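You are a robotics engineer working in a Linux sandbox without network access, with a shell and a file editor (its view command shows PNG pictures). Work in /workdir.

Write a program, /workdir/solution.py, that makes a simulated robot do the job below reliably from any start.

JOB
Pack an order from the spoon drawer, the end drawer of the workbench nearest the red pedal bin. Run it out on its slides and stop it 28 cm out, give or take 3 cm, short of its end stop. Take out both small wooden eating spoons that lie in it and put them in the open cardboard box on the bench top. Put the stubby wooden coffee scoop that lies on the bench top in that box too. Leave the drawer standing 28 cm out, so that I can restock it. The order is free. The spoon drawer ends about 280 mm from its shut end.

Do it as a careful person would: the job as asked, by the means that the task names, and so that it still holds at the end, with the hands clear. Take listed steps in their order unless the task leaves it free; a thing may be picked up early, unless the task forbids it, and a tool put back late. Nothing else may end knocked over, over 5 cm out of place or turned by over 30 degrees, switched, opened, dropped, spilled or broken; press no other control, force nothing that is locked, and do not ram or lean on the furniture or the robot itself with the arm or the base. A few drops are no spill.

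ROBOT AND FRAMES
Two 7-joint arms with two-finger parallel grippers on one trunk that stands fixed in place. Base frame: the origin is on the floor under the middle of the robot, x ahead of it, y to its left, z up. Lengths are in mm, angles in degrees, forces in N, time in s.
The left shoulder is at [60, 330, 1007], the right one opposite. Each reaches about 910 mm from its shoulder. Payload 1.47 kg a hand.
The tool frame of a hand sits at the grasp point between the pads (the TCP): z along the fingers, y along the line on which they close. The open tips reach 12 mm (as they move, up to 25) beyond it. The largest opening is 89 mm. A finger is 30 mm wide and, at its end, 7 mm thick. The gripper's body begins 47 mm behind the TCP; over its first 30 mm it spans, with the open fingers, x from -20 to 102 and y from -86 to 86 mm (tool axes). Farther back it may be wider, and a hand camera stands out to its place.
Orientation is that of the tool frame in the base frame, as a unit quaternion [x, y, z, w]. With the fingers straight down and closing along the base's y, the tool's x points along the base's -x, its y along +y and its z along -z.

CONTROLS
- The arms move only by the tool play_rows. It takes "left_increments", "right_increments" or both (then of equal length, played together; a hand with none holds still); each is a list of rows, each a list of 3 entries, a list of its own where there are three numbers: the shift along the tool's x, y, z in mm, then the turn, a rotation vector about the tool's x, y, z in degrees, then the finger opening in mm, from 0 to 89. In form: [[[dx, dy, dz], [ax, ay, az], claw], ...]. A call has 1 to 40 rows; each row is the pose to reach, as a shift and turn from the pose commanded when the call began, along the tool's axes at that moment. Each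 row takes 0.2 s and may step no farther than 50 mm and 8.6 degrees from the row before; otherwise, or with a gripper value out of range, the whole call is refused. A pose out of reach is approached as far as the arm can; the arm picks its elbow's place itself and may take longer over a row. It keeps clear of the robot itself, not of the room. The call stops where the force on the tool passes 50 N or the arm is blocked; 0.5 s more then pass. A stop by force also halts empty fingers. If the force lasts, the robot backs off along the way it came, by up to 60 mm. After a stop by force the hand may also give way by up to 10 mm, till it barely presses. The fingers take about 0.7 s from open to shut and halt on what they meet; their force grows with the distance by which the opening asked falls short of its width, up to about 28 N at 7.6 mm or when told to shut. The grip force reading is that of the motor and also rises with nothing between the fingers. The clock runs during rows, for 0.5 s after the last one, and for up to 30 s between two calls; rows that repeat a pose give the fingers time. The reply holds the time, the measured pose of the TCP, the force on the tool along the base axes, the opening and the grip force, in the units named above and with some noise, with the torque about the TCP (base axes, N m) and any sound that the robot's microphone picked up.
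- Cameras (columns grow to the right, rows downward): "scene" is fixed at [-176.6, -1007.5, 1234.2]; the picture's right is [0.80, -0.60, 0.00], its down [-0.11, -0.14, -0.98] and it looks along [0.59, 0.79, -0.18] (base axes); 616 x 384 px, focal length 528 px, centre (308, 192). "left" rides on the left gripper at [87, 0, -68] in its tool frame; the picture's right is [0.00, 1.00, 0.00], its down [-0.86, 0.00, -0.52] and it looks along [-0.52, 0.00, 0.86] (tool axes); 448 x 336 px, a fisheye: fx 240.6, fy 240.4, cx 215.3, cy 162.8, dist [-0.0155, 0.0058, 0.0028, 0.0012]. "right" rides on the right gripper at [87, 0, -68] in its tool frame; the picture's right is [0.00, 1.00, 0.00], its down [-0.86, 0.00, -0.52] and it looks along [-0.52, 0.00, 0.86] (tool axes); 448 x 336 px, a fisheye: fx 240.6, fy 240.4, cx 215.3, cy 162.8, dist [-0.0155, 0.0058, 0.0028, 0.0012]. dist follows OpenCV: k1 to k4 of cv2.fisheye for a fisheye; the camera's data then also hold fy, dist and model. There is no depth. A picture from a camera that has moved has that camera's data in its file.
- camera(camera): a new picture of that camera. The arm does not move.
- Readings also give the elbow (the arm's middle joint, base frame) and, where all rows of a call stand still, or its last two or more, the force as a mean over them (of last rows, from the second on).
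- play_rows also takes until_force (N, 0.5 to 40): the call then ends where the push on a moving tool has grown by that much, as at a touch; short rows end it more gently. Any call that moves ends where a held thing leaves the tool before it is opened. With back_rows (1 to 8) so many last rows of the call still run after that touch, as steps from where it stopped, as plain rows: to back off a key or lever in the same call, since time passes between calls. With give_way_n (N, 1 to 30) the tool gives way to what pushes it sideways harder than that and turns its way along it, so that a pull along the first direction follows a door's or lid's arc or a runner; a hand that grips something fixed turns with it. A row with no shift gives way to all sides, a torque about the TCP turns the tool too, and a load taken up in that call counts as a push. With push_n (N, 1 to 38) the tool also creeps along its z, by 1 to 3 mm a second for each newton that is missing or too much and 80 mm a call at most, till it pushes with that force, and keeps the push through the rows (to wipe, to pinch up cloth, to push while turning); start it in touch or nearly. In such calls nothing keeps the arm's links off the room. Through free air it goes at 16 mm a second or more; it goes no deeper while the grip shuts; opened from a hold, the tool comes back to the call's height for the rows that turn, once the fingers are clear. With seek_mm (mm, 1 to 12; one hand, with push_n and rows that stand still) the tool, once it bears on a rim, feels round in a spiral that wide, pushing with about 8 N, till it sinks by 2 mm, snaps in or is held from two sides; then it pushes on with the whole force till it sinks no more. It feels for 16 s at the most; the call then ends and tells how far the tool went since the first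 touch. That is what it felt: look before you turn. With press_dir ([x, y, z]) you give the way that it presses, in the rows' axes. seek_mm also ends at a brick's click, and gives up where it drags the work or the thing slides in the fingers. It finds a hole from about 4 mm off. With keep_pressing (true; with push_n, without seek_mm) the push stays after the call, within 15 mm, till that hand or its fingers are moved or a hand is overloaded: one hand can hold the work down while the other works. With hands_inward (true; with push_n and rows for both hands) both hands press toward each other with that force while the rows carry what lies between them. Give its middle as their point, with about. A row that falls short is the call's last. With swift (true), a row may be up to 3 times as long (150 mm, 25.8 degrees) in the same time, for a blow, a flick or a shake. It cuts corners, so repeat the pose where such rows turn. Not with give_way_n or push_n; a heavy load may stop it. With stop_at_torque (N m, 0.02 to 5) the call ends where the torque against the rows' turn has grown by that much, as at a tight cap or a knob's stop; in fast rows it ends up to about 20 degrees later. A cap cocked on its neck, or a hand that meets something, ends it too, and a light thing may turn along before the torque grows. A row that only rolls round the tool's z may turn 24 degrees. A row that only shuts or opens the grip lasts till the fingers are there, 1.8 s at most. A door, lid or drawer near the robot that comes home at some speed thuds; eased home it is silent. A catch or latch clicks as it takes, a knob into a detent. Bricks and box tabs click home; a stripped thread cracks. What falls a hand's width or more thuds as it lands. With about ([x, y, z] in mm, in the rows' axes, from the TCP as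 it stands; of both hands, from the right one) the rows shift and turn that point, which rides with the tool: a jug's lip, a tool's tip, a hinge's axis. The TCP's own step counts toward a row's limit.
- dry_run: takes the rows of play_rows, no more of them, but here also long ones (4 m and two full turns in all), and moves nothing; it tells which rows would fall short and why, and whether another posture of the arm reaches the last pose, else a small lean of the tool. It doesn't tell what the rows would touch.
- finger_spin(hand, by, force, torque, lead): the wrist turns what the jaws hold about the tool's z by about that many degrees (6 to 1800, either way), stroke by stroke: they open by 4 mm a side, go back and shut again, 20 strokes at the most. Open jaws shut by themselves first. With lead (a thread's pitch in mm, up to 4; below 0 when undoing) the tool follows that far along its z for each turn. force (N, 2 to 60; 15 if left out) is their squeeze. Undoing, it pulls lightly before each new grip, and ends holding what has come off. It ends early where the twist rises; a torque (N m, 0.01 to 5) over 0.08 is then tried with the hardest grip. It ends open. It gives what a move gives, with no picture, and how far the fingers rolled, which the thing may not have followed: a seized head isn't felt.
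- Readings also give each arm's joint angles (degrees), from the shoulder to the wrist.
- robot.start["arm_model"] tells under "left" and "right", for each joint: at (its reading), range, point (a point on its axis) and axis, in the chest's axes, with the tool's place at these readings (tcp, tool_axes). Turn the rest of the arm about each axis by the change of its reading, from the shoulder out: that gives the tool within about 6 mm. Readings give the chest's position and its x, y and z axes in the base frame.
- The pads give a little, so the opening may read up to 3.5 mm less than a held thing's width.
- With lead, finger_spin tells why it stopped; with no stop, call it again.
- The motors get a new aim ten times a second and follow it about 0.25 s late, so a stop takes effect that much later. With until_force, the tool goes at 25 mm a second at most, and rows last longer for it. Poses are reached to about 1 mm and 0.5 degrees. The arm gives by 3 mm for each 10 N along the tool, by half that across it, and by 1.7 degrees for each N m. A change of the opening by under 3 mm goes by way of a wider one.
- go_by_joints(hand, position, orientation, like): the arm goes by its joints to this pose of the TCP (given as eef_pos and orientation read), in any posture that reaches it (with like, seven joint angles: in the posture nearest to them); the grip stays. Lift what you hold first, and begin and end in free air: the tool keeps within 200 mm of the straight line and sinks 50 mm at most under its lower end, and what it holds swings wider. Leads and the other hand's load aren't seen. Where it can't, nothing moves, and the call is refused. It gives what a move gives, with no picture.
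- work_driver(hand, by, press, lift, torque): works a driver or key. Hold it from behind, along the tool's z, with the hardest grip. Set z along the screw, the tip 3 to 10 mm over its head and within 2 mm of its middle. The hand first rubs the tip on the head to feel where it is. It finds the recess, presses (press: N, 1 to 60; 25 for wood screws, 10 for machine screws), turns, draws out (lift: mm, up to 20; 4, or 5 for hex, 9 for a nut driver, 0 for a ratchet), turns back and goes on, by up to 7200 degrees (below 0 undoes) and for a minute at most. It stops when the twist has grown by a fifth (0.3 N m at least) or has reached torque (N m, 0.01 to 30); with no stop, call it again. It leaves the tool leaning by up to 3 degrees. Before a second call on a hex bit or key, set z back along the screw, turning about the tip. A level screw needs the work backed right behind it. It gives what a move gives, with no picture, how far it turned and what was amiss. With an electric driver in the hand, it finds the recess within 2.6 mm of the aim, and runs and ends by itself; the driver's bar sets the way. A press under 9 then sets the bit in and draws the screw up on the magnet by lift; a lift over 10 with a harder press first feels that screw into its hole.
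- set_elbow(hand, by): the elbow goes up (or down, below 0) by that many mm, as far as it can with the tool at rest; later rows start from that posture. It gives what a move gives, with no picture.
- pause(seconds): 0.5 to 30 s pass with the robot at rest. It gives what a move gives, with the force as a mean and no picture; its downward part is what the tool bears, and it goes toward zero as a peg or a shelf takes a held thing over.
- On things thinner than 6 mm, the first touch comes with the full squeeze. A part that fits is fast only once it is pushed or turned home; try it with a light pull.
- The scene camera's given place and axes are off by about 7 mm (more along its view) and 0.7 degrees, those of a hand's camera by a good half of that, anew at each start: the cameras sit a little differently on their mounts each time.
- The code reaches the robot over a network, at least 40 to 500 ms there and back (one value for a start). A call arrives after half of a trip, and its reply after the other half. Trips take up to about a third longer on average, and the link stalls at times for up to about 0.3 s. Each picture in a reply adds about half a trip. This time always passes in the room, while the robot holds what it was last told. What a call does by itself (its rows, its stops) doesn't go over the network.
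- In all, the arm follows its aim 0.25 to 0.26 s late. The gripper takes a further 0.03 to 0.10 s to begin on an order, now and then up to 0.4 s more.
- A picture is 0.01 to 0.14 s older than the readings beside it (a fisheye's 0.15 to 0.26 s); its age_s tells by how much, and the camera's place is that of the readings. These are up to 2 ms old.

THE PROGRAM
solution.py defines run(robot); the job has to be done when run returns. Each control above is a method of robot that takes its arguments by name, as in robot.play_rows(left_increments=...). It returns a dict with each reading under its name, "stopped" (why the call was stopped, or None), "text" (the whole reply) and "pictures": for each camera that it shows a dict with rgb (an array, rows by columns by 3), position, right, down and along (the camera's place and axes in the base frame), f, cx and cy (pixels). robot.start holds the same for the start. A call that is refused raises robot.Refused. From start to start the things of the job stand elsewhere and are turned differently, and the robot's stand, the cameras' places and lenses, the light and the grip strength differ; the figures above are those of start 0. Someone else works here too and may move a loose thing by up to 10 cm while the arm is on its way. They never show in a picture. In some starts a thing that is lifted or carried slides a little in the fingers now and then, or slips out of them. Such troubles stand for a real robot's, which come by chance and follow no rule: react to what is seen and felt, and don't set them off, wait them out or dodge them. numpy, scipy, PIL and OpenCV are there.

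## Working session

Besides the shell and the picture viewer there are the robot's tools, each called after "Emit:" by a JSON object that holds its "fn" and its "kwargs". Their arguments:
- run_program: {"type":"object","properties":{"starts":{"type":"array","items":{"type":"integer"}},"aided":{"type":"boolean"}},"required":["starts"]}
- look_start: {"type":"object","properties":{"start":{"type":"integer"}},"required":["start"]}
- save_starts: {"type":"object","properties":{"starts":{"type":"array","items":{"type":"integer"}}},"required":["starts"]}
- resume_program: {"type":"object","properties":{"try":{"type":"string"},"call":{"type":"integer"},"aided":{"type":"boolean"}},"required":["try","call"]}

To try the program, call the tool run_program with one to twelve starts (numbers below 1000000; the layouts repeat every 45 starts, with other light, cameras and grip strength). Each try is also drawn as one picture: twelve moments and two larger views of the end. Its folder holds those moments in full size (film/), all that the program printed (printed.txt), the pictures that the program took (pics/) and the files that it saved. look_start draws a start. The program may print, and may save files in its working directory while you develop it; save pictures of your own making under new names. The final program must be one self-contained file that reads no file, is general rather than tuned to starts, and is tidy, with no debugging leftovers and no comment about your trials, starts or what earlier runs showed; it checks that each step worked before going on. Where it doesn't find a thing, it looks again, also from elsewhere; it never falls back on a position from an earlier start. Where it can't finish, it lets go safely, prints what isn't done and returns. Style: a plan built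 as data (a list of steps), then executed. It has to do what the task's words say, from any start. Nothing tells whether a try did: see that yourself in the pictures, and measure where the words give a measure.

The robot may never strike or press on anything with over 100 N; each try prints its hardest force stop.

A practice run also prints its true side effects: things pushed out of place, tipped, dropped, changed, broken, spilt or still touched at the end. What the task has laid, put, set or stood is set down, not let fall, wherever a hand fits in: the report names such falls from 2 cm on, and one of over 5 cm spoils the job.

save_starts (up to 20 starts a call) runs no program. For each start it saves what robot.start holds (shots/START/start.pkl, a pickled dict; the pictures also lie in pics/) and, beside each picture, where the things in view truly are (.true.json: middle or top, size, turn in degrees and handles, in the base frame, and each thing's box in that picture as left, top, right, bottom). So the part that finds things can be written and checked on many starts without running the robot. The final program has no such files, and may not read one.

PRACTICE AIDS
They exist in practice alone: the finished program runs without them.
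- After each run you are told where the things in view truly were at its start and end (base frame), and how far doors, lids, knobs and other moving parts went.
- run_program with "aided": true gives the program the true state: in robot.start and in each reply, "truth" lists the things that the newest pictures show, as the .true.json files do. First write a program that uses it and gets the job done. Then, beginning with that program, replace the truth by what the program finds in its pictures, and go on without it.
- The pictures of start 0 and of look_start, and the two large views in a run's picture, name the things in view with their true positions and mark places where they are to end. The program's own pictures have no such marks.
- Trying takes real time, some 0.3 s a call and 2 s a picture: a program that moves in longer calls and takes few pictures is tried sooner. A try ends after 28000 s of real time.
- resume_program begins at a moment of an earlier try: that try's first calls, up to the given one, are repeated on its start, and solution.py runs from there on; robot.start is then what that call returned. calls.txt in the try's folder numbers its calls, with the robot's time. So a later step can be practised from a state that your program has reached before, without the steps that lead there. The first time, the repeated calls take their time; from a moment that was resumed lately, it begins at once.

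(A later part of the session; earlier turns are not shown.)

```bash
cd /workdir; cat dev/p/c_plan.py
```

```text
# ------------------------------------------------------------------------- planning

DRAWER_OUT, DRAWER_FARTHEST = 280.0, 302.0
CARRY_HEIGHT = BENCH_TOP + BOX_RIM + 100
HOVER = 1.5
MARGIN = 4.0
RELEASE = 10.0
REGRASP = 6.0
FLIP = 3.0
RIM_OPENING = 44
STANDOFF = 4.0
BITES = {4.5: 12, 2.0: 20}
CREST = 8.0
HEADINGS = np.arange(0, 360, 30)


def crowding(gap):
    """Cost of passing this close to something."""
    return np.where(gap < MARGIN, np.inf, np.maximum(12 - gap, 0) ** 2 / 12)


def ranked(costs):
    return [i for i in np.argsort(costs, kind="stable") if np.isfinite(costs[i])]


def onto(poses, cloud, height):
    """Lower or raise the poses till the cloud's lowest point is at this height."""
    return shift(z=height - lowest(poses, cloud)) @ poses


def grasps(arm, kind, item, bodies, plain=False):
    """Pinches across the handle, best first."""
    c = combinations(station=list(kind.stations), flip=(0, 180), pitch=both_signs(0, 15, 30, 40, 48, 54, 60, 66),
                     roll=[0] if plain else both_signs(*kind.rolls), play=[20] if plain else [20, 11])
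    tilt = spin(Z, c.flip) @ spin(Y, c.pitch) @ spin(X, c.roll + 180)
    pinch = shift(x=11 * np.clip(-tilt[:, 2, 0] * 4, -1, 1), z=21)
    poses = item @ shift(c.station) @ tilt @ np.linalg.inv(pinch)
    widths = 2 * kind.half_width(c.station[:, None] - [0, 15, 30]).max(1)
    openings = np.round(widths + c.play)
    gaps = np.full(len(poses), -100.0)
    for opening in np.unique(openings):
        cloud, chosen = hand_cloud(opening), openings == opening
        poses[chosen] = onto(poses[chosen], cloud[cloud[:, 2] > 0], item[2, 3] + HOVER)
        chosen &= arm.allows(poses, bodies) & (lowest(poses, cloud[cloud[:, 2] < -30]) > item[2, 3] + 10)
        gaps[chosen] = clearance(poses[chosen], cloud, bodies)
    costs = (crowding(gaps) + (c.pitch / 35) ** 2 + 3 * np.abs(c.roll) / max(kind.rolls) + (20 - c.play) / 4
             + [kind.stations[s] for s in c.station] + FLIP * arm.flipped)
    return [SimpleNamespace(arm=arm, pose=poses[i], opening=openings[i], station=c.station[i], cost=costs[i],
                            width=widths[i], held=np.linalg.inv(poses[i]) @ item)
            for i in ranked(costs)]


def way_out(arm, start, opening, load, outward, bodies, skim=False):
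    """Three poses that lead from a place of work up to free air, and their cost.

    Fingers that stand higher than the thing may skim outward over it first.
    """
    first_steps = np.array([-22 * start[:3, 2], 14 * Z] + [40 * outward + 6 * Z] * int(skim))
    c = combinations(first=range(len(first_steps)), back=np.arange(0, 220, 30), aside=both_signs(0, 50), rise=(60, 95, 140))
    near = shift(*first_steps[c.first].T) @ start
    middle = shift(*(np.outer(outward, c.back) + np.outer(np.cross(Z, outward), c.aside) + np.outer(Z, c.rise))) @ start
    top = shift(z=CARRY_HEIGHT - middle[:, 2, 3]) @ middle
    costs = (c.back + np.abs(c.aside) + np.abs(c.rise - 95)) / 150 + c.first // 2
    costs[~arm.allows(np.stack([near, middle, top]), bodies).all(0)] = np.inf
    cloud = hand_cloud(opening)
    load_gap = np.minimum(clearance(start, load, bodies), MARGIN) if len(load) else 0
    for a, b, count in ((start, near, 2), (near, middle, 18), (middle, top, 12)):
        for share in np.arange(1, count + 1) / count:
            alive = np.isfinite(costs)
            poses = (a + share * (b - a))[alive]
            gaps = clearance(poses, cloud, bodies)
            if len(load):
                gaps = np.minimum(gaps, clearance(poses, load, bodies) + MARGIN + 0.5 - load_gap * (b is not top))
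            costs[alive] += crowding(gaps) / max(count, 8)
    best = np.argmin(costs)
    return [near[best], middle[best], top[best]], costs[best]


class Bay:
    """A walled place to lay things in, and the poses in which the hand comes lowest there."""

    def __init__(self, floor, rim, inside, walls, spacing, **choices):
        self.floor, self.rim, self.inside, self.walls, self.spacing = floor, rim, inside, np.float32(walls), spacing
        c = combinations(yaw=range(0, 360, 15), pitch=both_signs(0, 12, 24, 36, 48), **choices)
        self.choices = shift(c.x, c.y) @ spin(Z, c.yaw) @ spin(X, c.roll + 180) @ spin(Y, c.pitch)

    @cache
    def lowest_poses(self, opening):
        cloud, poses = np.float32(hand_cloud(opening)), []
        for part in np.array_split(self.choices, len(self.choices) // 500 + 1):
            x, y, z = np.moveaxis(np.float32(part[:, :3, :3]) @ cloud.T + np.float32(part[:, :3, 3:]), 1, 0)
            ground = np.full_like(z, self.floor + 3)
            for low, high in self.walls + np.float32([[-7], [7]]):
                over = (low[0] < x) & (x < high[0]) & (low[1] < y) & (y < high[1])
                ground = np.where(over, np.maximum(ground, high[2] - 4), ground)
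            poses.append(shift(z=(ground - z).max(1)) @ part)
        poses = np.concatenate(poses)
        return poses[poses[:, 2, 3] < self.floor + 85]

    def berths(self, arm, frame, opening):
        """Those of the lowest poses that the arm can take with the bay at this frame."""
        poses = self.lowest_poses(opening)
        return poses[arm.allows(frame @ poses, [(frame, self.walls)])]


BOX_BAY = Bay(BOX_FLOOR, BOX_RIM, inside=(123, 53), walls=BOX_BLOCKS, spacing=0.15,
              x=both_signs(0, 25, 50, 75), y=both_signs(0, 8, 16, 26), roll=both_signs(0, 8, 16, 24, 32))
TRAY = shift(-110, 0, DRAWER_FLOOR)
TRAY_BAY = Bay(0, BOX_RIM - DRAWER_FLOOR, inside=(95, 150), spacing=1.0,
               walls=np.vstack([DRAWER_BLOCKS - DRAWER_OUT * X, BENCH_BLOCKS[:3]]) - TRAY[:3, 3],
               x=both_signs(0, 25, 50), y=both_signs(0, 40, 80), roll=[0])


def set_down(kind, grasp, bay, frame, berths, contents, onward):
    """The berth at which the held thing is let go most gently.

    An end that meets the floor first pivots in the pinch. `onward` is a further cost
    for each of the HEADINGS in which the thing may come to lie.
    """
    in_hand = np.c_[grasp.held[:, :2], grasp.held @ [grasp.station, 0, 0, 1]]
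    axis, sideways, pinch = (berths.reshape(-1, 4) @ in_hand).reshape(-1, 4, 3).transpose(2, 0, 1)
    height, rise = np.maximum(pinch[:, 2] - bay.floor, 0), axis[:, 2]
    levers = np.maximum([grasp.station - kind.side[0, 0], kind.bowl - grasp.station], 15)
    settled = np.clip(rise, -height / levers[1], height / levers[0])
    strain = np.abs(rise - settled) * 100 / np.where(rise > 0, *levers)
    falls = height - grasp.station * settled
    heading = unit(axis[:, :2])
    middle = pinch[:, :2] - grasp.station * heading
    fits = (np.abs(rise) < 0.72) & (strain < 1.1) & (falls < 42)
    for along, radius in kind.ends:
        fits &= (np.abs(middle + along * heading) + radius < bay.inside).all(1)
    yaws = np.degrees(np.arctan2(heading[:, 1], heading[:, 0]))
    costs = (falls / 8) ** 2 + 2 * np.maximum(falls - 17, 0) + 3 * strain ** 2 + 5 * sideways[:, 2] ** 2
    if onward is not None:
        costs += np.interp(yaws, HEADINGS, onward, period=360) + np.linalg.norm(middle, axis=1) / 30
    chosen = np.flatnonzero(fits)[np.argsort(costs[fits])[:400]]
    poses = frame @ berths[chosen]
    lowest_parts = np.vstack([apply(grasp.held, kind.cloud[::2]), [[15, 0, 28], [-15, 0, 28]]])
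    entries = onto(poses, lowest_parts, frame[2, 3] + bay.rim + 14)
    lying = frame @ shift(*middle[chosen].T, bay.floor) @ spin(Z, yaws[chosen])
    overlap = np.clip(15 - clearance(poses, [22 * Z], contents), 0, 20)
    overlap += np.clip(8 - clearance(lying, kind.cloud[::3], contents), 0, 20)
    costs = np.where(grasp.arm.allows(entries, []), costs[chosen] + overlap * bay.spacing, np.inf)
    for best in ranked(costs):
        return SimpleNamespace(pose=poses[best], entry=entries[best], lying=lying[best], fall=falls[chosen[best]],
                               cost=costs[best])
    return SimpleNamespace(cost=np.inf)


@cache
def fingertip_tilts():
    """Attitudes of the shut hand with its tips just above the ground, and their leans."""
    c = combinations(lean=(0, 12, 24, 36, 42, 47, 53, 59), toward=np.radians(range(0, 360, 20)), yaw=range(0, 360, 15))
    cloud = hand_cloud(0)
    tilts = attitude(c.lean * np.cos(c.toward), c.lean * np.sin(c.toward), c.yaw)
    tilts = onto(tilts, cloud[cloud[:, 2] > 0], HOVER)
    usable = (lowest(tilts, cloud[cloud[:, 2] < -30]) > 8) & ((c.lean > 0) | (c.toward == 0))
    return tilts[usable], c.lean[usable]


@cache
def touches(kind):
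    """Where the shut fingertips can push on the side of a thing, in its frame.

    Each has a contact (x into the thing), the hand's poses with their costs, and the
    height from which they feel down. Where there is no room on the ground beside the
    thing, they stand in its bowl, or on its handle's flank just behind the crest.
    """
    (tilts, leans), cloud, found = fingertip_tilts(), hand_cloud(0), []
    tips = np.float32(apply(tilts, cloud[cloud[:, 2] > -5]))
    low = tips[..., 2] < HOVER + 1.2
    lead, foot, middle = np.where(low, tips[..., 0], -np.inf).max(1), *(np.average(tips[..., i], 1, low) for i in (0, 1))
    broad = np.where(tips[..., 2] < HOVER + 4, np.abs(tips[..., 0] - foot[:, None]), 0).max(1) > 9
    for station in kind.push_points:
        for sign in (1, -1):
            half = kind.half_width(station)
            contact = shift(station, -sign * half) @ spin(Z, 90 * sign)
            outline = np.float32(apply(np.linalg.inv(contact), kind.points[::2]))
            meets = np.abs((tips[..., 1] - middle[:, None])[..., None] - outline[:, 1]) < 5
            meets &= tips[..., 2:] < outline[:, 2] + 8
            standoff = np.where(meets, tips[..., :1] - outline[:, 0], -np.inf).max((1, 2)) + STANDOFF
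            stances = [(-standoff, 0, 0)]
            if station == kind.bowl:
                stances += [(half - foot, kind.top(station) - 7, np.where(broad, np.inf, 9))]
            else:
                stances += [(half - bite - lead, kind.top(station), cost) for bite, cost in BITES.items()]
            found += [SimpleNamespace(contact=contact, poses=contact @ shift(x, -middle, z) @ tilts, height=z,
                                      costs=(leans / 35) ** 2 + cost) for x, z, cost in stances]
    return found


def pushed(kind, item, contact, stroke, bodies):
    """Where the thing ends when its contact is carried along the stroke; None if it jams."""
    arm, turn = -contact[:3, 3], 0.0
    for _ in range(4):
        lever = (item @ spin(Z, turn))[:3, :3] @ arm
        turn += np.degrees(np.cross(stroke / 4, lever)[2] / (lever @ lever + kind.bowl ** 2))
    turns = spin(Z, turn + np.array(sorted(range(-24, 25, 4), key=abs)))
    outcomes = shift(*stroke) @ item @ shift(*-arm) @ turns @ shift(*arm)
    free = clearance(outcomes, kind.cloud, bodies) > min(clearance(item, kind.cloud, bodies), 0) - 1
    return outcomes[free.argmax()] if free.any() else None


def nudges(kind, item, awkwardness, bodies):
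    """Pushes with the shut fingertips that leave the thing easier to take."""
    cloud, options = hand_cloud(0), []
    for touch in touches(kind):
        direction = (item @ touch.contact)[:3, 0]
        outcomes = {length: pushed(kind, item, touch.contact, length * direction, bodies) for length in (20, 40, 65)}
        gains = {length: awkwardness(item) - awkwardness(outcome)
                 for length, outcome in outcomes.items() if outcome is not None}
        gains = {length: gain for length, gain in gains.items() if gain > 3}
        for arm in ARMS + FLIPPED_ARMS if gains else ():
            usable = arm.allows(item @ touch.poses, bodies) & np.isfinite(touch.costs)
            starts, costs = item @ touch.poses[usable], touch.costs[usable]
            gaps = clearance(starts, cloud, bodies)
            for length, gain in gains.items():
                ends, clear = shift(*(length + STANDOFF) * direction) @ starts, gaps >= MARGIN
                swept = np.stack([ends[clear], shift(z=-touch.height / 2) @ ends[clear]])
                gaps[clear] = np.minimum(gaps[clear], clearance(swept, cloud, bodies).min(0))
                totals = np.where(arm.allows(ends, bodies), costs + crowding(gaps) + FLIP * arm.flipped - gain / 3, np.inf)
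                options += [SimpleNamespace(arm=arm, pose=starts[i], end=ends[i], outcome=outcomes[length],
                                            height=touch.height, cost=totals[i]) for i in ranked(totals)[:3]]
    return options


def on_bench(item):
    return item[2, 3] > BENCH_TOP - 1


def cheapest(options):
    return sorted(options, key=lambda option: option.cost)


class Site:
    """What is known of the workplace, and the choice of the next move in it."""

    def __init__(self):
        self.bench = self.box = None
        self.out = 0.0
        self.packed = []
        self.in_drawer = []
        self.failed = []
        self.regrasps = 0
        self.known_berths = {}

    def furniture(self):
        if self.bench is None:
            return []
        bodies = [(self.bench, BENCH_BLOCKS), (self.bench @ shift(-self.out), DRAWER_BLOCKS)]
        return bodies + [(self.box, BOX_BLOCKS)] * (self.box is not None)

    def count(self, kind):
        return sum(packed is kind for packed, _ in self.packed)

    def recount(self, kind, items):
        """Take these things, seen in the box, as its contents of that kind."""
        self.packed = [entry for entry in self.packed if entry[0] is not kind]
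        self.packed += [(kind, np.linalg.inv(self.box) @ item) for item in items]

    def hides(self, view, item):
        """Whether the line of sight to this place on the bench leads through the box."""
        sight = [view.on_plane(view.project(item[:3, 3]), BENCH_TOP + height) for height in (0, 45, BOX_RIM)]
        return (np.abs(apply(np.linalg.inv(self.box), np.array(sight))[:, :2]) < BOX_PROFILE[0, :2]).all(1).any()

    def neighbours(self, item):
        return [(pose, kind.blocks) for kind, pose in self.in_drawer if pose is not item]

    def obstacles(self, item):
        return self.furniture()[2:] if on_bench(item) else self.furniture() + self.neighbours(item)

    def frame(self, bay):
        return self.box if bay is BOX_BAY else self.bench @ TRAY

    def reluctance(self, pose):
        """Extra cost of a pose near to one that has gone wrong before."""
        return 10 * sum(np.abs(pose - failed)[:3].dot([60, 60, 60, 1]).max() < 25 for failed in self.failed)

    def berth(self, kind, item, grasp, bay, onward=None):
        frame, opening = self.frame(bay), 10 * np.ceil((grasp.width + RELEASE) / 10)
        key = (grasp.arm, opening, frame.tobytes())
        if key not in self.known_berths:
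            self.known_berths[key] = bay.berths(grasp.arm, frame, opening)
        packed = [(self.box @ pose, other.blocks) for other, pose in self.packed]
        contents = packed if bay is BOX_BAY else self.neighbours(item)
        return set_down(kind, grasp, bay, frame, self.known_berths[key], contents, onward)

    def transfers(self, kind, item, bay, onward=None):
        """The few best grasps with which the thing can be taken to the bay."""
        options, limit, bodies = [], 100, self.obstacles(item)
        for grasp in cheapest(grasp for arm in ARMS + FLIPPED_ARMS * (bay is TRAY_BAY) for grasp in grasps(arm, kind, item, bodies)):
            if grasp.cost + (0 if onward is None else min(onward)) > limit:
                break
            berth = self.berth(kind, item, grasp, bay, onward)
            cost = grasp.cost + berth.cost + self.reluctance(grasp.pose)
            if cost < limit:
                way, detour = way_out(grasp.arm, grasp.pose, grasp.opening, apply(grasp.held, kind.cloud),
                                      -self.bench[:3, 0], bodies)
                move = SimpleNamespace(action="carry", kind=kind, item=item, arm=grasp.arm, pose=grasp.pose, way=way,
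                                       grasp=grasp, bay=bay, onward=onward, berth=berth, cost=cost + detour)
                options = cheapest(options + [move] * int(np.isfinite(detour)))[:4]
                limit = min(limit, options[-1].cost) if len(options) == 4 else limit
        return options

    def onward_costs(self, kind):
        """What the way to the box costs from the middle of the drawer, for each heading."""
        to_box, costs = {}, np.full(len(HEADINGS), 100.0)
        for index, item in enumerate(self.frame(TRAY_BAY) @ spin(Z, HEADINGS)):
            for arm in ARMS:
                for grasp in grasps(arm, kind, item, self.furniture(), plain=True):
                    key = (arm, *grasp.held.round(1).ravel())
                    if key not in to_box:
                        to_box[key] = self.berth(kind, item, grasp, BOX_BAY).cost
                    costs[index] = min(costs[index], grasp.cost + to_box[key])
        return costs

    def carries(self, kind, items):
        """Ways to the box: straight, or by the middle of the drawer for a better grasp."""
        options = cheapest(option for item in items for option in self.transfers(kind, item, BOX_BAY))
        if not options or options[0].cost > 2 * REGRASP:
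            onward = self.onward_costs(kind) + REGRASP * (1 + 2 * self.regrasps)
            options += [option for item in items for option in self.transfers(kind, item, TRAY_BAY, onward)]
        return cheapest(options)

    def handy_place(self, kind, loose):
        """The nearest place toward the bench's edge at which such a thing goes gently into the box."""
        places, probe = [], copy(self)
        for pull in (0, 35, 55, 75, 100):
            probe.box = shift(*-pull * self.bench[:3, 0]) @ self.box if pull else self.box
            corners = apply(probe.box, BOX_PROFILE[2] * [[1, 1, 0], [1, -1, 0], [-1, 1, 0], [-1, -1, 0]])
            near_edge = apply(np.linalg.inv(self.bench), corners)[:, 0].min() < -25
            if pull and (near_edge or any(clearance(item, other.cloud, [(probe.box, BOX_BLOCKS)]) < -10 for other, item in loose)):
                break
            cost = probe.onward_costs(kind).min()
            places.append(SimpleNamespace(box=probe.box, cost=cost + (pull > 0) * 8 + pull / 20))
            if cost < 12:
                break
        return cheapest(places)[0].box

    def rim_grips(self, goal):
        """Pinches on the box's rim with which it can be slid to the goal, best first."""
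        c = combinations(wall=(0, 90, 180, 270), along=(-15, 0, 15), flip=(90, 270), pitch=both_signs(0, 15, 30, 42))
        outward = np.where(c.wall % 180, *BOX_PROFILE[0, 1::-1]) + 3
        poses = spin(Z, c.wall) @ shift(outward, c.along) @ spin(Z, c.flip) @ spin(Y, c.pitch) @ spin(X, 180)
        poses = onto(poses @ shift(z=-15), hand_cloud(RIM_OPENING), BOX_RIM - 24)
        options = []
        for arm in ARMS:
            stops = np.stack([box @ shift(z=height) @ poses for box in (self.box, goal) for height in (0, 50)])
            costs = (c.pitch / 30) ** 2 + np.abs(c.along) / 15 + 40 / np.maximum(arm.posture(stops).spare.min(0), 1)
            costs[~arm.allows(stops, self.furniture()).all(0)] = np.inf
            options += [SimpleNamespace(arm=arm, pose=self.box @ poses[i], end=goal @ poses[i], cost=costs[i])
                        for i in ranked(costs)]
        return cheapest(options)

    def awkwardness(self, kind, item):
        """How far the handle lies from open ground within easy reach."""
        stations = item @ shift(np.array([station for station in kind.stations if station < 0]))
        x, y, _ = apply(np.linalg.inv(self.bench), stations[:, :3, 3]).T
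        if on_bench(item):
            reach = np.min([distance(stations, shift(*shoulder)) for shoulder in SHOULDERS.values()], 0)
            excesses = [reach - 660, 2 * (80 - clearance(stations, [[0, 0, 0]], self.obstacles(item))),
                        3 * (80 - x), 3 * (y - BENCH_CORNER + 80)]
        else:
            excesses = [x + 50, 2 * (np.abs(y) - 90), 2 * (150 - self.out - x)]
        excess = np.maximum(excesses, 0).sum(0)
        return (excess.min() + excess.mean()) / 2

    def nudges(self, kind, item):
        """Pushes that bring a thing out to where the hand can take it."""
        bodies = self.obstacles(item)
        options = nudges(kind, item, lambda pose: self.awkwardness(kind, pose), bodies)
        for option in options:
            option.cost += self.reluctance(option.pose)
        tried = set()
        for option in cheapest(options):
            style = (option.arm.side, *np.round(angles(option.pose) / 8))
            if style in tried:
                continue
            (way, cost_in), (exit_way, cost_out) = (way_out(option.arm, pose, 0, [], -self.bench[:3, 0], bodies, option.height > CREST)
                                                    for pose in (option.pose, option.end))
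            if np.isfinite(cost_in + cost_out):
                tried.add(style)
                yield SimpleNamespace(action="nudge", kind=kind, item=item, way=way, exit_way=exit_way, **vars(option))

    def lies_deep(self, items, move):
        """Whether the rest of the drawer's allowed travel would help to get at the things."""
        if self.out > DRAWER_FARTHEST - 8 or on_bench(items[0]):
            return False
        return move is None or (move.action == "nudge" and (np.linalg.inv(self.bench) @ move.item)[0, 3] > 50)

    def moves(self, kind, items):
        yield from self.carries(kind, items)
        for item in items:
            yield from islice(self.nudges(kind, item), 8)
```

```bash
cd /workdir; cat dev/p/b_vision.py; cat dev/dbg.py dev/log.py dev/ed.py
```

```text
# --------------------------------------------------------------------------- seeing


class View:
    """A fisheye picture from a hand, with the camera's mounting error taken out."""

    def __init__(self, picture, tool, opening, mount_error, load=()):
        self.rgb = picture["rgb"]
        self.given = (np.asarray(picture["position"], float),
                      np.column_stack([picture[key] for key in ("right", "down", "along")]))
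        self.focal = np.array([picture["f"], picture["fy"]])
        self.centre = np.array([picture["cx"], picture["cy"]])
        self.lens = np.r_[np.asarray(picture["dist"])[::-1], 1.0]
        self.correct(mount_error)
        self.free = np.zeros(self.rgb.shape[:2], np.uint8)
        cv2.circle(self.free, np.int32(self.centre).tolist(), 250, 1, -1)
        blade, links = finger_parts(opening)
        for part in (blade, links[:-1]):
            for mirror in (1, -1):
                corners = np.vstack([part, part * [-1, 1, 1]]) * [1, mirror, 1]
                hull = cv2.convexHull(np.int32(self.project(apply(tool, corners))))
                cv2.fillConvexPoly(self.free, hull, 0)
        if len(load):
            cv2.fillPoly(self.free, [np.int32(self.project(apply(tool, load[:-2])))], 0)
        self.free[-26:] = 0
        self.free = cv2.erode(self.free, np.ones((13, 13)))

    def correct(self, mount_error):
        position, axes = self.given
        self.position = position + axes @ mount_error[:3]
        self.axes = axes @ spin(mount_error[3:], 1.0)[:3, :3]

    def project(self, points):
        local = (points - self.position) @ self.axes
        radius = np.hypot(local[..., 0], local[..., 1]) + 1e-9
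        angle = np.minimum(np.arctan2(radius, local[..., 2]), 1.4)
        scale = angle * np.polyval(self.lens, angle ** 2) / radius
        return self.centre + self.focal * local[..., :2] * scale[..., None]

    def on_plane(self, pixels, height):
        flat = (pixels - self.centre) / self.focal
        angle = bent = np.linalg.norm(flat, axis=-1, keepdims=True)
        for _ in range(4):
            angle = bent / np.polyval(self.lens, angle ** 2)
        rays = np.concatenate([unit(flat) * np.sin(angle), np.cos(angle)], -1) @ self.axes.T
        return self.position + rays * (height - self.position[2]) / rays[..., 2:]

    def sample(self, image, points):
        pixels = self.project(points).astype(np.float32)
        return cv2.remap(image, pixels[..., 0], pixels[..., 1], cv2.INTER_LINEAR)

    def share_seen(self, points):
        return self.sample(self.free, points[None]).mean()

    def tone(self, mix):
        """A mix of the colours' logarithms: its steps do not depend on the light."""
        return cv2.GaussianBlur(np.log(self.rgb.astype(np.float32) + 8) @ np.float32(mix), (0, 0), 0.6)


def raster(area, height, cell):
    x, y = np.meshgrid(np.arange(*area[:2], cell), np.arange(*area[2:], cell), indexing="ij")
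    return np.dstack([x, y, np.full(x.shape, float(height))])


@dataclass
class Pattern:
    """An outline to look for. Its normals point to where the tone is higher."""
    outline: object
    mix: tuple
    spans: tuple = (1.5,)
    cell: float = 2.0
    yaws: range = range(0, 360, 4)
    least_score: float = 0.66


def edges(*lines):
    """A fixed outline of straight lines (start, end, normal)."""
    points = [wire(line[:2], 4.0) for line in lines]
    normals = [np.tile(line[2], (len(row), 1)) for line, row in zip(lines, points)]
    return lambda eye: (np.vstack(points), np.vstack(normals))


def box_outline(eye):
    """Seen from the eye, each side of the box ends at its rim, its flap or its foot."""
    lines = []
    for axis, sideways in ((0, Y * (BOX_PROFILE[0, 1] - 6)), (1, X * (BOX_PROFILE[0, 0] - 6))):
        for normal in (np.eye(3)[axis], -np.eye(3)[axis]):
            corner = BOX_PROFILE[np.argmax((BOX_PROFILE[:, axis] - eye @ normal) / (eye[2] - BOX_PROFILE[:, 2]))]
            middle = normal * corner[axis] + Z * corner[2]
            lines.append((middle - sideways, middle + sideways, normal))
    return edges(*lines)(eye)


BENCH_PATTERN = Pattern(edges(([0, -350, 0], [0, BENCH_CORNER, 0], X), ([0, BENCH_CORNER, 0], [400, BENCH_CORNER, 0], -Y)),
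                        mix=(0, 3, 0), spans=(6, 2.5), cell=3.0, yaws=range(-12, 13, 2), least_score=0.35)
HANDLE_PATTERN = Pattern(edges(([-5, -58, 0], [-5, 58, 0], X), ([5, -58, 0], [5, 58, 0], -X),
                               *[([12, y + side * 5, 0], [30, y + side * 5, 0], -side * Y)
                                 for y in (-67.5, 70.5) for side in (-1, 1)]),
                         mix=(-8, 0, 8), yaws=range(1), least_score=0.4)
PANEL_PATTERN = Pattern(edges(([33, -185, -69], [33, 185, -69], X), ([51, -185, -69], [51, 185, -69], -X),
                              ([35, 190, -69], [49, 190, -69], -Y), ([35, -190, -69], [49, -190, -69], Y)),
                        mix=(8, 0, -3), spans=(2.0,), yaws=range(1), least_score=0.6)
BOX_PATTERN = Pattern(box_outline, mix=(0, 0, 3), spans=(8, 3), cell=3.0, yaws=range(0, 180, 3), least_score=0.55)
ON_DARK, ON_PALE = (22, 0, -10), (32, 0, -26)


def locate(view, pattern, frame, area, count=3, least_seen=1.0):
    """Where the pattern lies within an area of the frame: (score, pose), best first.

    Outline that is hidden counts as missing, but for the share beyond `least_seen`.
    """
    image, cell = view.tone(pattern.mix), pattern.cell
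    points, normals = pattern.outline(Z * (BOX_RIM + 1))
    reach = int(np.linalg.norm(points[:, :2], axis=1).max() / cell) + 2
    grid = raster(np.add(area, np.array([-1, 1, -1, 1]) * (reach + 1) * cell), points[:, 2].mean(), cell)
    flat = cv2.GaussianBlur(view.sample(image, apply(frame, grid)), (0, 0), 0.7)
    slope = np.dstack(np.gradient(flat)) * 4.5 / cell
    free = cv2.erode(view.sample(view.free, apply(frame, grid)), np.ones((3, 3)))
    slope = np.float32(unit(slope) * (np.tanh(np.linalg.norm(slope, axis=2)) * free)[..., None])
    votes = []
    for turn in spin(Z, pattern.yaws):
        kernel = np.zeros((2 * reach + 1, 2 * reach + 1, 2), np.float32)
        rows, columns, _ = np.rint(apply(turn, points) / cell).astype(int).T + reach
        np.add.at(kernel, (rows, columns), apply(turn, normals)[:, :2])
        votes.append(cv2.matchTemplate(slope, kernel, cv2.TM_CCORR))
    best, best_yaw = np.max(votes, 0), np.argmax(votes, 0)

    def placed(guess):
        return frame @ shift(guess[0], guess[1]) @ spin(Z, guess[2])

    def misfit(guess, outline, span):
        sides = apply(placed(guess), np.stack([outline[0] + span * outline[1], outline[0] - span * outline[1]]))
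        tones, seen = view.sample(image, sides), view.sample(view.free, sides).min(0)
        return -(np.tanh(tones[0] - tones[1]) * seen).sum() / max(seen.sum(), least_seen * len(seen))

    found = []
    for _ in range(count):
        row, column = np.unravel_index(best.argmax(), best.shape)
        guess = np.r_[grid[row + reach, column + reach, :2], pattern.yaws[best_yaw[row, column]]]
        best[max(row - 10, 0):row + 11, max(column - 10, 0):column + 11] = -np.inf
        for span in pattern.spans:
            outline = pattern.outline(apply(np.linalg.inv(placed(guess)), view.position[None])[0])
            simplex = guess + np.vstack([np.zeros(3), np.diag([span, span, 1.5])])
            fit = minimize(misfit, guess, (outline, span), "Nelder-Mead",
                           options={"initial_simplex": simplex, "xatol": 0.1, "fatol": 1e-3})
            guess = fit.x
        if -fit.fun >= pattern.least_score:
            found.append((-fit.fun, placed(guess)))
    return sorted(found, key=lambda match: -match[0])


def shows_red_bin(view, bench):
    """Whether the red bin shows beyond the end of a bench at this pose."""
    beyond = view.sample(view.rgb, apply(bench, raster((-200, 300, BENCH_CORNER, 560), 0, 3)))
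    red, green, blue = np.moveaxis(beyond, -1, 0)
    return ((red > 1.8 * green) & (red > 1.6 * blue) & (red > 40)).sum() > 200


def matched_pixels(views, grid, reach, half=12):
    """Pixels at which pairs of views show the same patch of the grid's plane."""
    grains, usable, margin = [], [], half + reach
    for view in views:
        flat = view.sample(view.tone(Z), grid)
        grains.append(np.tanh(12 * (cv2.GaussianBlur(flat, (0, 0), 1) - cv2.GaussianBlur(flat, (0, 0), 5))))
        usable.append(cv2.erode(view.sample(view.free, grid), np.ones((2 * half + 1,) * 2)))
    for a in range(len(views)):
        for b in range(a):
            pairs = []
            for r, c in np.mgrid[margin:grid.shape[0] - margin:12, margin:grid.shape[1] - margin:12].reshape(2, -1).T:
                if not (usable[a][r, c] and usable[b][r, c]):
                    continue
                score = cv2.matchTemplate(grains[b][r - margin:r + margin + 1, c - margin:c + margin + 1],
                                          grains[a][r - half:r + half + 1, c - half:c + half + 1], cv2.TM_CCOEFF_NORMED)
                i, j = np.unravel_index(score.argmax(), score.shape)
                if score[i, j] > 0.7 and 0 < min(i, j) and max(i, j) < 2 * reach:
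                    before, at, after = np.c_[score[i - 1:i + 2, j], score[i, j - 1:j + 2]]
                    offset = [i - reach, j - reach] + (before - after) / np.minimum(2 * (before - 2 * at + after), -1e-6)
                    pairs.append((grid[r, c], grid[r, c] + offset @ [grid[1, 0] - grid[0, 0], grid[0, 1] - grid[0, 0]]))
            if pairs:
                pairs = np.array(pairs)
                yield views[a], views[b], views[a].project(pairs[:, 0]), views[b].project(pairs[:, 1])


def calibrate(views, grid):
    """The camera's mounting error that makes the views agree on the grain of the bench top."""
    def residuals(error, matches, scale):
        for view in views:
            view.correct(error)
        misses = [(b.project(a.on_plane(in_a, BENCH_TOP)) - in_b) / scale for a, b, in_a, in_b in matches]
        misses = np.vstack(misses + [np.zeros((1, 2))])
        robust = misses / np.sqrt(1 + (misses ** 2).sum(1, keepdims=True)) / 2
        return np.r_[robust.ravel(), error[:3] / 2.5, error[3:] / 0.25]

    mount_error = np.zeros(6)
    for reach, scale in ((12, 2.0), (4, 0.5)):
        matches = list(matched_pixels(views, grid, reach))
        mount_error = least_squares(residuals, mount_error, args=(matches, scale)).x
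        residuals(mount_error, matches, scale)
    return mount_error


import builtins,re,time
_p=builtins.print
def print(*a):
    _p(re.sub(r'np\.(float64|int64|float32)\(([^)]*)\)',r'\2',' '.join(map(str,a))).replace('array','').replace('; the commanded pose is now the measured one','').replace("; the commanded pose now lies on the row's line, as far along as the tool got",'').replace('the force on the tool changed by as much as was asked','TOUCH').replace('  ',' ').replace('  ',' '),flush=True)
def fk_points(start, side, joints):
    m = start["arm_model"][side]
    T = np.eye(4); pts = []
    for p, a, q0, q in zip(m["point"], m["axis"], m["at"], joints):
        p = np.array(p)
        pts.append(apply(T, p[None])[0])
        T = T @ shift(*p) @ spin(unit(np.array(a)), q - q0) @ shift(*-p)
    pts.append(apply(T, np.array([m["tcp"]]))[0])
    return np.array(pts) + np.array(start["chest position"])


class Logged:
    def __init__(self, robot):
        self._r, self.start, self.Refused, self.n = robot, robot.start, robot.Refused, 0
        self.f = open("joints.txt", "w")
    def __getattr__(self, name):
        def call(**k):
            self.n += 1
            r = getattr(self._r, name)(**k)
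            if name in ("play_rows", "go_by_joints"):
                side = k.get("hand") or ("left" if "left_increments" in k else "right")
                import json
                self.f.write(json.dumps([self.n, name, side, r[side + "_eef_pos"], r[side + "_orientation"], r[side + "_joint angles"], r[side + "_elbow"], r[side + "_ft_force"], r[side + "_moment"], r[side+"_grip_width"], r["stopped"]]) + "\n"); self.f.flush()
            return r
        return call


_run = run
def run(robot):
    _run(Logged(robot))
def sub(f,pairs):
    f='/workdir/dev/p/'+f; s=open(f).read()
    for a,b in pairs:
        assert a in s,(f,a)
        s=s.replace(a,b)
    open(f,'w').write(s)
def between(f,a,b,new):
    f='/workdir/dev/p/'+f; s=open(f).read(); i=s.index(a); j=s.index(b,i) if b else len(s); open(f,'w').write(s[:i]+new+s[j:])
A,B,C,D,E='a_geometry.py b_vision.py c_plan.py d_hand.py e_job.py'.split()
```

Emit:
{"fn": "run_program", "kwargs": {"starts": [215,214,174,116]}}

```text
start 215: the program ran to its end; ended at 1524 s after 676 calls; force stops 0; side effects: none; picture: runs/037_start215/film.png
truly, at the start (base frame, mm): spoon drawer middle [866.0, -2.0, 723.0], slid to 0.0 (shut 0.0, open 330.0); order box middle [832.0, -53.0, 925.0], turned 0.0 degrees; finished coffee scoop middle [759.0, 128.0, 890.0], turned 44.0 degrees
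truly, at the end (base frame, mm): spoon drawer middle [584.0, -2.0, 723.0], slid to 282.2 (shut 0.0, open 330.0); order box middle [832.0, -53.0, 925.0], turned 0.0 degrees
truly, parts that move: spoon drawer slides from 0 (shut) to 330 (open) mm: 0 at the start, 0 to 301.2 on the way, 282.2 at the end; scoop drawer slides from 0 (shut) to 330 (open) mm: 0 at the start, 0 to 0 on the way, 0 at the end
.99, 0.99]
 spoon [([-152., 79., -182.])] ('left', 'carry', 12, ([-16., 26., -59.]), (-45.0, False, 1, ([ 0., -36., 90.])))
 close [(0.99, 2.3), (0.99, 2.2)]
 floor True 0.6
 width 15.8 16.9
 laid False 1.8 1 14.8
 spoon [([-109., 2., -182.])] ('right', 'carry', 5, ([-1., 30., 93.]), (-45.0, True, 6, ([ 23., 14., -34.])))
 close [(0.98, 1.9)]
 floor True 0.4
 width 16.0 16.9
pack both spoons, attempt 6: the right hand did not arrive (stopped in row 13 (right hand): the held thing left the tool)
 box spoon [1.0]
 box spoon [1.0]
 spoon [([-147., -52., -182.])] ('left', 'carry', 24, ([-11., -10., 44.]), (-45.0, False, 1, ([-12., -21., 60.])))
 close [(0.99, 1.7)]
 floor True -0.8
 width 17.1 16.9
 laid False 0.5 1 17.1
 spoon [([-110., 0., -182.])] ('right', 'carry', 6, ([ 7., 13., 61.]), (-57.0, True, 8, ([ 23., 14., -33.])))
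 close [(0.89, 1.9)]
 floor True -0.5
 width 16.8 16.9
pack both spoons, attempt 7: the right hand did not arrive (stopped in row 12 (right hand): the held thing left the tool)
 box spoon [1.0]
 box spoon [1.0, 1.0]
 spoon [([-130., -80., -182.])] ('right', 'carry', 34, ([ 2., 16., 62.]), (-25.0, True, 26, ([29., -1., 33.])))
 close [(0.99, 3.0)]
 floor True -0.9
 width 0.0 15.9
pack both spoons, attempt 8: the fingers missed the spoon
 spoon [([-132., -79., -182.])] ('right', 'carry', 15, ([12., 10., 61.]), (-57.0, True, 7, ([ 23., 14., -33.])))
 close [(0.99, 2.2), (0.99, 2.1)]
 floor True -0.6
 width 0.0 16.9
pack both spoons, attempt 9: the fingers missed the spoon
 spoon [([ -70., -66., -182.])] ('right', 'carry', 6, ([ 7., 13., 60.]), (-57.0, True, 8, ([ 23., 14., -33.])))
 close [(0.99, 3.1)]
 floor True -0.7
 width 17.1 16.9
 entry [(0.53, ([-5.5, 7.2]), 11)] 0.53
 box moved 6.0
 laid False 3.7 8 17.1
 box spoon [0.97, 0.95]
 scoop [([ 88., 130., 0.])] ('left', 'carry', 11, ([ -3., -18., -131.]), (-46, True, 17, ([ 41., -24., -30.])))
 close []
pack the coffee scoop, attempt 1: the scoop is not where it was seen
 scoop [([ 88., 129., 0.])] ('left', 'carry', 12, ([ 4., -3., 48.]), (-38, False, 0, ([ 0., 0., 90.])))
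 close [(0.97, 2.9)]
 floor True -1.4
 width 19.3 19.1
 laid True 0.0 0 19.3
 scoop [([-108., -2., -182.])] ('right', 'carry', 4, ([-1., 30., 92.]), (-38, True, 8, ([ 34., 5., -64.])))
 close [(0.98, 2.1)]
 floor True 0.3
 width 19.4 19.1
 entry [(0.77, ([-5.4, 17.7]), 19)] 0.65
 laid True 9.6 8 19.4
 box scoop [0.81]
 slid 281.1 None [-3.0, 2.7, 1.4] [ 45. -0. -90.]
The drawer stands 282 mm out.
The order is packed.

start 214: the program ran to its end; ended at 989 s after 427 calls; force stops 0; side effects: eating was dropped, not set down; finished eating spoon was let fall 14 cm into its place; picture: runs/037_start214/film.png
truly, at the start (base frame, mm): spoon drawer middle [866.0, 48.0, 723.0], slid to 0.0 (shut 0.0, open 330.0); order box middle [842.0, -113.0, 925.0], turned -83.0 degrees; finished coffee scoop middle [846.0, 276.0, 890.0], turned -72.0 degrees
truly, at the end (base frame, mm): spoon drawer middle [584.0, 48.0, 723.0], slid to 281.4 (shut 0.0, open 330.0); order box middle [843.0, -107.0, 925.0], turned -84.0 degrees; finished coffee scoop middle [842.0, -101.0, 909.0], turned -149.0 degrees
truly, parts that move: spoon drawer slides from 0 (shut) to 330 (open) mm: 0 at the start, 0 to 302.4 on the way, 281.4 at the end; scoop drawer slides from 0 (shut) to 330 (open) mm: 0 at the start, 0 to 0 on the way, 0 at the end
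]), ([ 59., -50., -182.])] ('left^', 'nudge', -19, ([49., 20., 77.]), False)
 close [(0.9, 1.5)]
 touch 0.1 0 [0.0, 0.9, 0.2]
 nudged stopped in row 13 (left hand): TOUCH 56
 forecast 75 [-142. -54. 159. 83. -187. -14. -275.]
 spoon [([ -11., 68., -182.]), ([ 54., -56., -182.])] ('left', 'nudge', -14, ([ 36., 3., -131.]), False)
 close [(0.98, 2.0)]
 touch 0.3 0 [-0.4, 0.6, 0.3]
 nudged None 70
 spoon [([ -41., 56., -182.]), ([ 53., -56., -182.])] ('right', 'carry', 6, ([ 14., -9., -53.]), (-57.0, True, 7, ([ 13., 23., 126.])))
 close [(1.0, 2.4), (0.69, 20.6)]
 floor True -0.8
 width 16.9 16.9
pack both spoons, attempt 2: the right hand did not arrive (stopped in row 16 (right hand): the held thing left the tool)
 box spoon []
 box spoon []
 spoon [([ 53., -55., -182.]), ([-120., 67., -182.])] ('right', 'carry', 4, ([ 7., -13., -62.]), (-57.0, True, 8, ([ 12., 24., 128.])))
 close [(0.99, 1.8)]
 floor True -0.5
 width 16.7 16.9
 entry [(0.82, ([-3.7, 0.5]), 4)] 0.51
 laid False 0.0 8 16.7
 box spoon [1.0, 1.0]
 spoon [([ 53., -55., -182.])] ('right', 'carry', 18, ([ 38., -11., 164.]), (56.5, False, 1, ([ -6., 10., -60.])))
 close [(0.86, 2.6), (0.86, 2.5)]
 floor True 0.8
 width 39.8 40.6
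 laid True 0.9 1 39.7
 spoon [([-110., 3., -182.])] ('right', 'carry', 5, ([ 15., -26., -59.]), (-45.0, True, 6, ([ 12., 24., 127.])))
 close [(0.99, 1.3)]
 floor True 0.1
 width 15.4 16.9
 entry [(0.46, ([3.3, 6.2]), 10)] 0.55
 box moved 2.9
pack both spoons, attempt 3: the right hand did not arrive (stopped in row 20 (right hand): the held thing left the tool)
 box spoon [0.98, 0.81]
The spoon that slipped has fallen into the box.
 scoop [([175., 223., 0.])] ('left', 'carry', 8, ([ 19., -35., 112.]), (-38, True, 10, ([ 28., -19., 37.])))
 close [(0.9, 8.3)]
 floor True 0.5
 width 0.1 19.1
pack the coffee scoop, attempt 1: the fingers missed the scoop
 scoop [([124., 231., 0.])] ('left', 'carry', 5, ([ 9., -29., 108.]), (-38, True, 10, ([ 24., -21., 48.])))
 close []
pack the coffee scoop, attempt 2: the scoop is not where it was seen
 scoop [([121., 233., 0.])] ('left', 'carry', 6, ([ 9., -13., 106.]), (-46, True, 8, ([ 28., -19., 37.])))
 close [(0.88, 7.4)]
 floor True -0.8
 width 16.7 20.0
 entry [(0.79, ([-2., 13.]), 15)] 0.64
 laid True 16.5 8 0.2
 box scoop [0.99]
 rim 17.7 [-1.0, -0.4, 0.4] 26.9
 slid None 1.2992894302780007 [-1.7, 0.4, 3.6]
 box at [-1. 4.] 5
 slid 279.8 None [-2.7, -0.7, -0.2] [ 45. -0. -90.]
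The drawer stands 279 mm out.
The order is packed.

start 174: the program ran to its end; ended at 838 s after 378 calls; force stops 0; side effects: scoop was dropped, not set down; finished coffee scoop was let fall 13 cm into its place; picture: runs/037_start174/film.png
truly, at the start (base frame, mm): spoon drawer middle [766.0, -2.0, 723.0], slid to 0.0 (shut 0.0, open 330.0); order box middle [674.0, -165.0, 925.0], turned 95.0 degrees; finished coffee scoop middle [764.0, 97.0, 890.0], turned -162.0 degrees
truly, at the end (base frame, mm): spoon drawer middle [487.0, -2.0, 723.0], slid to 279.1 (shut 0.0, open 330.0); finished eating spoon middle [682.0, -130.0, 900.0], turned -65.0 degrees; order box middle [673.0, -165.0, 925.0], turned 95.0 degrees; finished eating spoon middle [678.0, -166.0, 892.0], turned -117.0 degrees; finished coffee scoop middle [658.0, -69.0, 907.0], turned 180.0 degrees
truly, parts that move: spoon drawer slides from 0 (shut) to 330 (open) mm: 0 at the start, 0 to 279.5 on the way, 279.1 at the end; scoop drawer slides from 0 (shut) to 330 (open) mm: 0 at the start, 0 to 0 on the way, 0 at the end
): TOUCH 25
 spoon [([ 32., 122., -182.])] ('left', 'nudge', -20, ([ 13., 34., -166.]), False)
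 close [(0.94, 3.5), (0.94, 3.3)]
 touch -0.1 0 [0.0, 0.0, -0.1]
 nudged stopped in row 5 (left hand): TOUCH 17
 spoon [([ 31., 114., -182.])] ('right', 'carry', 20, ([ 15., 7., -177.]), (-70.0, True, 11, ([ -0., -0., -84.])))
 close [(0.88, 6.6)]
 floor True -0.9
 width 0.0 16.8
pack both spoons, attempt 1: the fingers missed the spoon
 spoon [([ 32., 117., -182.])] ('left', 'nudge', -15, ([ 20., 13., -88.]), False)
 close [(0.99, 0.6)]
 touch -0.3 0 [0.2, -0.3, 1.7]
 nudged None 67
 spoon [([ 40., 92., -182.])] ('left', 'carry', 8, ([ 33., 23., -145.]), (-57.0, True, 11, ([ 25., -20., 51.])))
 close [(0.94, 1.4)]
 floor True 0.7
 width 16.9 16.9
pack both spoons, attempt 2: the left hand did not arrive (stopped in row 24 (left hand): the held thing left the tool)
 box spoon [1.0, 1.0]
 box spoon [1.0]
 spoon [([ -28., 3., -182.])] ('left', 'carry', 12, ([ 22., 33., -123.]), (-45.0, False, 1, ([ -0., 48., -90.])))
 close [(0.97, 3.6), (0.73, 17.5)]
 floor True 0.5
 width 15.5 16.9
pack both spoons, attempt 3: the left hand did not arrive (stopped in row 4 (left hand): the held thing left the tool)
 box spoon [1.0]
 box spoon [1.0]
 spoon [([ -51., 7., -182.])] ('left', 'carry', 11, ([ 15., 26., -121.]), (-45.0, False, 1, ([ -0., 36., -90.])))
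 close [(0.98, 3.1), (0.69, 20.4)]
 floor True 0.2
 width 15.6 16.9
pack both spoons, attempt 4: the left hand did not arrive (stopped in row 11 (left hand): the held thing left the tool)
 box spoon [1.0]
 box spoon [1.0]
 spoon [([-108., 4., -182.])] ('right', 'carry', 5, ([ -7., -13., 61.]), (-57.0, True, 14, ([ 0., 0., 111.])))
 close [(0.9, 3.4)]
 floor True -0.5
 width 16.5 16.9
 entry [(0.8, ([ 1.5, -1. ]), 3)] 0.62
 laid False -0.0 14 16.5
 box spoon [1.0, 0.85]
 scoop [([194., 98., 0.])] ('left', 'carry', 7, ([17., -4., 20.]), (-31, True, 5, ([ 23., -10., -41.])))
 close [(0.94, 6.2)]
 floor True -1.0
 width 17.8 20.0
pack the coffee scoop, attempt 1: the left hand did not arrive (stopped in row 14 (left hand): the held thing left the tool)
 box scoop []
 box scoop []
 scoop [([161., 128., 0.])] ('left', 'carry', 7, ([ 8., -16., -30.]), (-31, True, 5, ([ 23., -10., -41.])))
 close [(0.89, 3.7)]
 floor True -0.9
 width 18.0 20.0
pack the coffee scoop, attempt 2: stopped in row 10 (left hand): the held thing left the tool
 box scoop []
 box scoop []
 box scoop [0.72]
The drawer stands 280 mm out.
The order is packed.

start 116: the program ran to its end; ended at 595 s after 254 calls; force stops 0; side effects: none; picture: runs/037_start116/film.png
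truly, at the start (base frame, mm): spoon drawer middle [816.0, 48.0, 723.0], slid to 0.0 (shut 0.0, open 330.0); order box middle [749.0, -144.0, 925.0], turned -154.0 degrees; finished coffee scoop middle [685.0, 242.0, 890.0], turned -19.0 degrees
truly, at the end (base frame, mm): spoon drawer middle [536.0, 48.0, 723.0], slid to 279.5 (shut 0.0, open 330.0); order box middle [749.0, -144.0, 925.0], turned -154.0 degrees
truly, parts that move: spoon drawer slides from 0 (shut) to 330 (open) mm: 0 at the start, 0 to 279.9 on the way, 279.5 at the end; scoop drawer slides from 0 (shut) to 330 (open) mm: 0 at the start, 0 to 0 on the way, 0 at the end
 slid 279.6 None [2.4, 0.6, 1.0] [ 45. 0. -90.]
The drawer stands 279 mm out.
 spoon [([ -54., 142., -182.]), ([ -88., -16., -182.])] ('right', 'carry', 2, ([13., 8., 33.]), (-57.0, True, 8, ([14., 23., -6.])))
 close [(0.99, 2.6)]
 floor True -0.7
 width 16.6 16.9
pack both spoons, attempt 1: the right hand did not arrive (stopped in row 1 (right hand): the held thing left the tool)
 box spoon []
 box spoon []
 spoon [([ -54., 141., -182.]), ([ -95., -22., -182.])] ('right', 'carry', 9, ([21., 22., 37.]), (-25.0, True, 17, ([12., 7., -4.])))
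 close [(1.0, 1.8)]
 floor True -0.1
 width 14.1 15.9
 entry [(0.69, ([ 1.8, 10.9]), 12)] 0.62
 laid True -1.0 17 0.2
 box spoon [1.0]
 spoon [([ -54., 141., -182.])] ('left', 'nudge', -20, ([ 39., 16., -47.]), False)
 close [(0.99, 1.1), (0.99, 1.2)]
 touch 7.4 9.0 [-0.2, 0.0, -0.7]
 nudged stopped in row 6 (left hand): TOUCH 19
 spoon [([ -49., 129., -182.])] ('left', 'nudge', -23, ([ 16., 32., -167.]), False)
 close [(0.99, 2.6)]
 touch -0.1 0 [-0.1, -0.7, 0.8]
 nudged stopped in row 6 (left hand): TOUCH 19
 spoon [([ -45., 110., -182.])] ('left', 'carry', 16, ([ -1., 6., -166.]), (56.5, False, 0, ([ 0., -12., -90.])))
 close [(0.97, 2.3)]
 floor True -1.7
 width 40.0 40.6
 laid False 0.8 0 39.6
 spoon [([-110., 9., -182.])] ('right', 'carry', 4, ([ 1., -15., -88.]), (-57.0, True, 8, ([26., -3., 58.])))
 close [(0.99, 2.1)]
 floor True -0.6
 width 16.9 16.9
 entry [(0.75, ([-4.3, -2.9]), 6)] 0.55
 laid False -0.1 8 16.3
 box spoon [0.98]
 box spoon [0.98]
 scoop [([ 64., 192., 0.])] ('right', 'carry', 9, ([ 54., -6., -14.]), (-46, True, 9, ([25., 13., -7.])))
 close [(0.95, 6.9)]
 floor True 0.2
 width 18.7 20.0
 entry [(0.62, ([-1.6, 10.7]), 11)] 0.71
 laid False -0.4 9 18.1
 box scoop [0.95]
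The drawer stands 279 mm out.
The order is packed.
```

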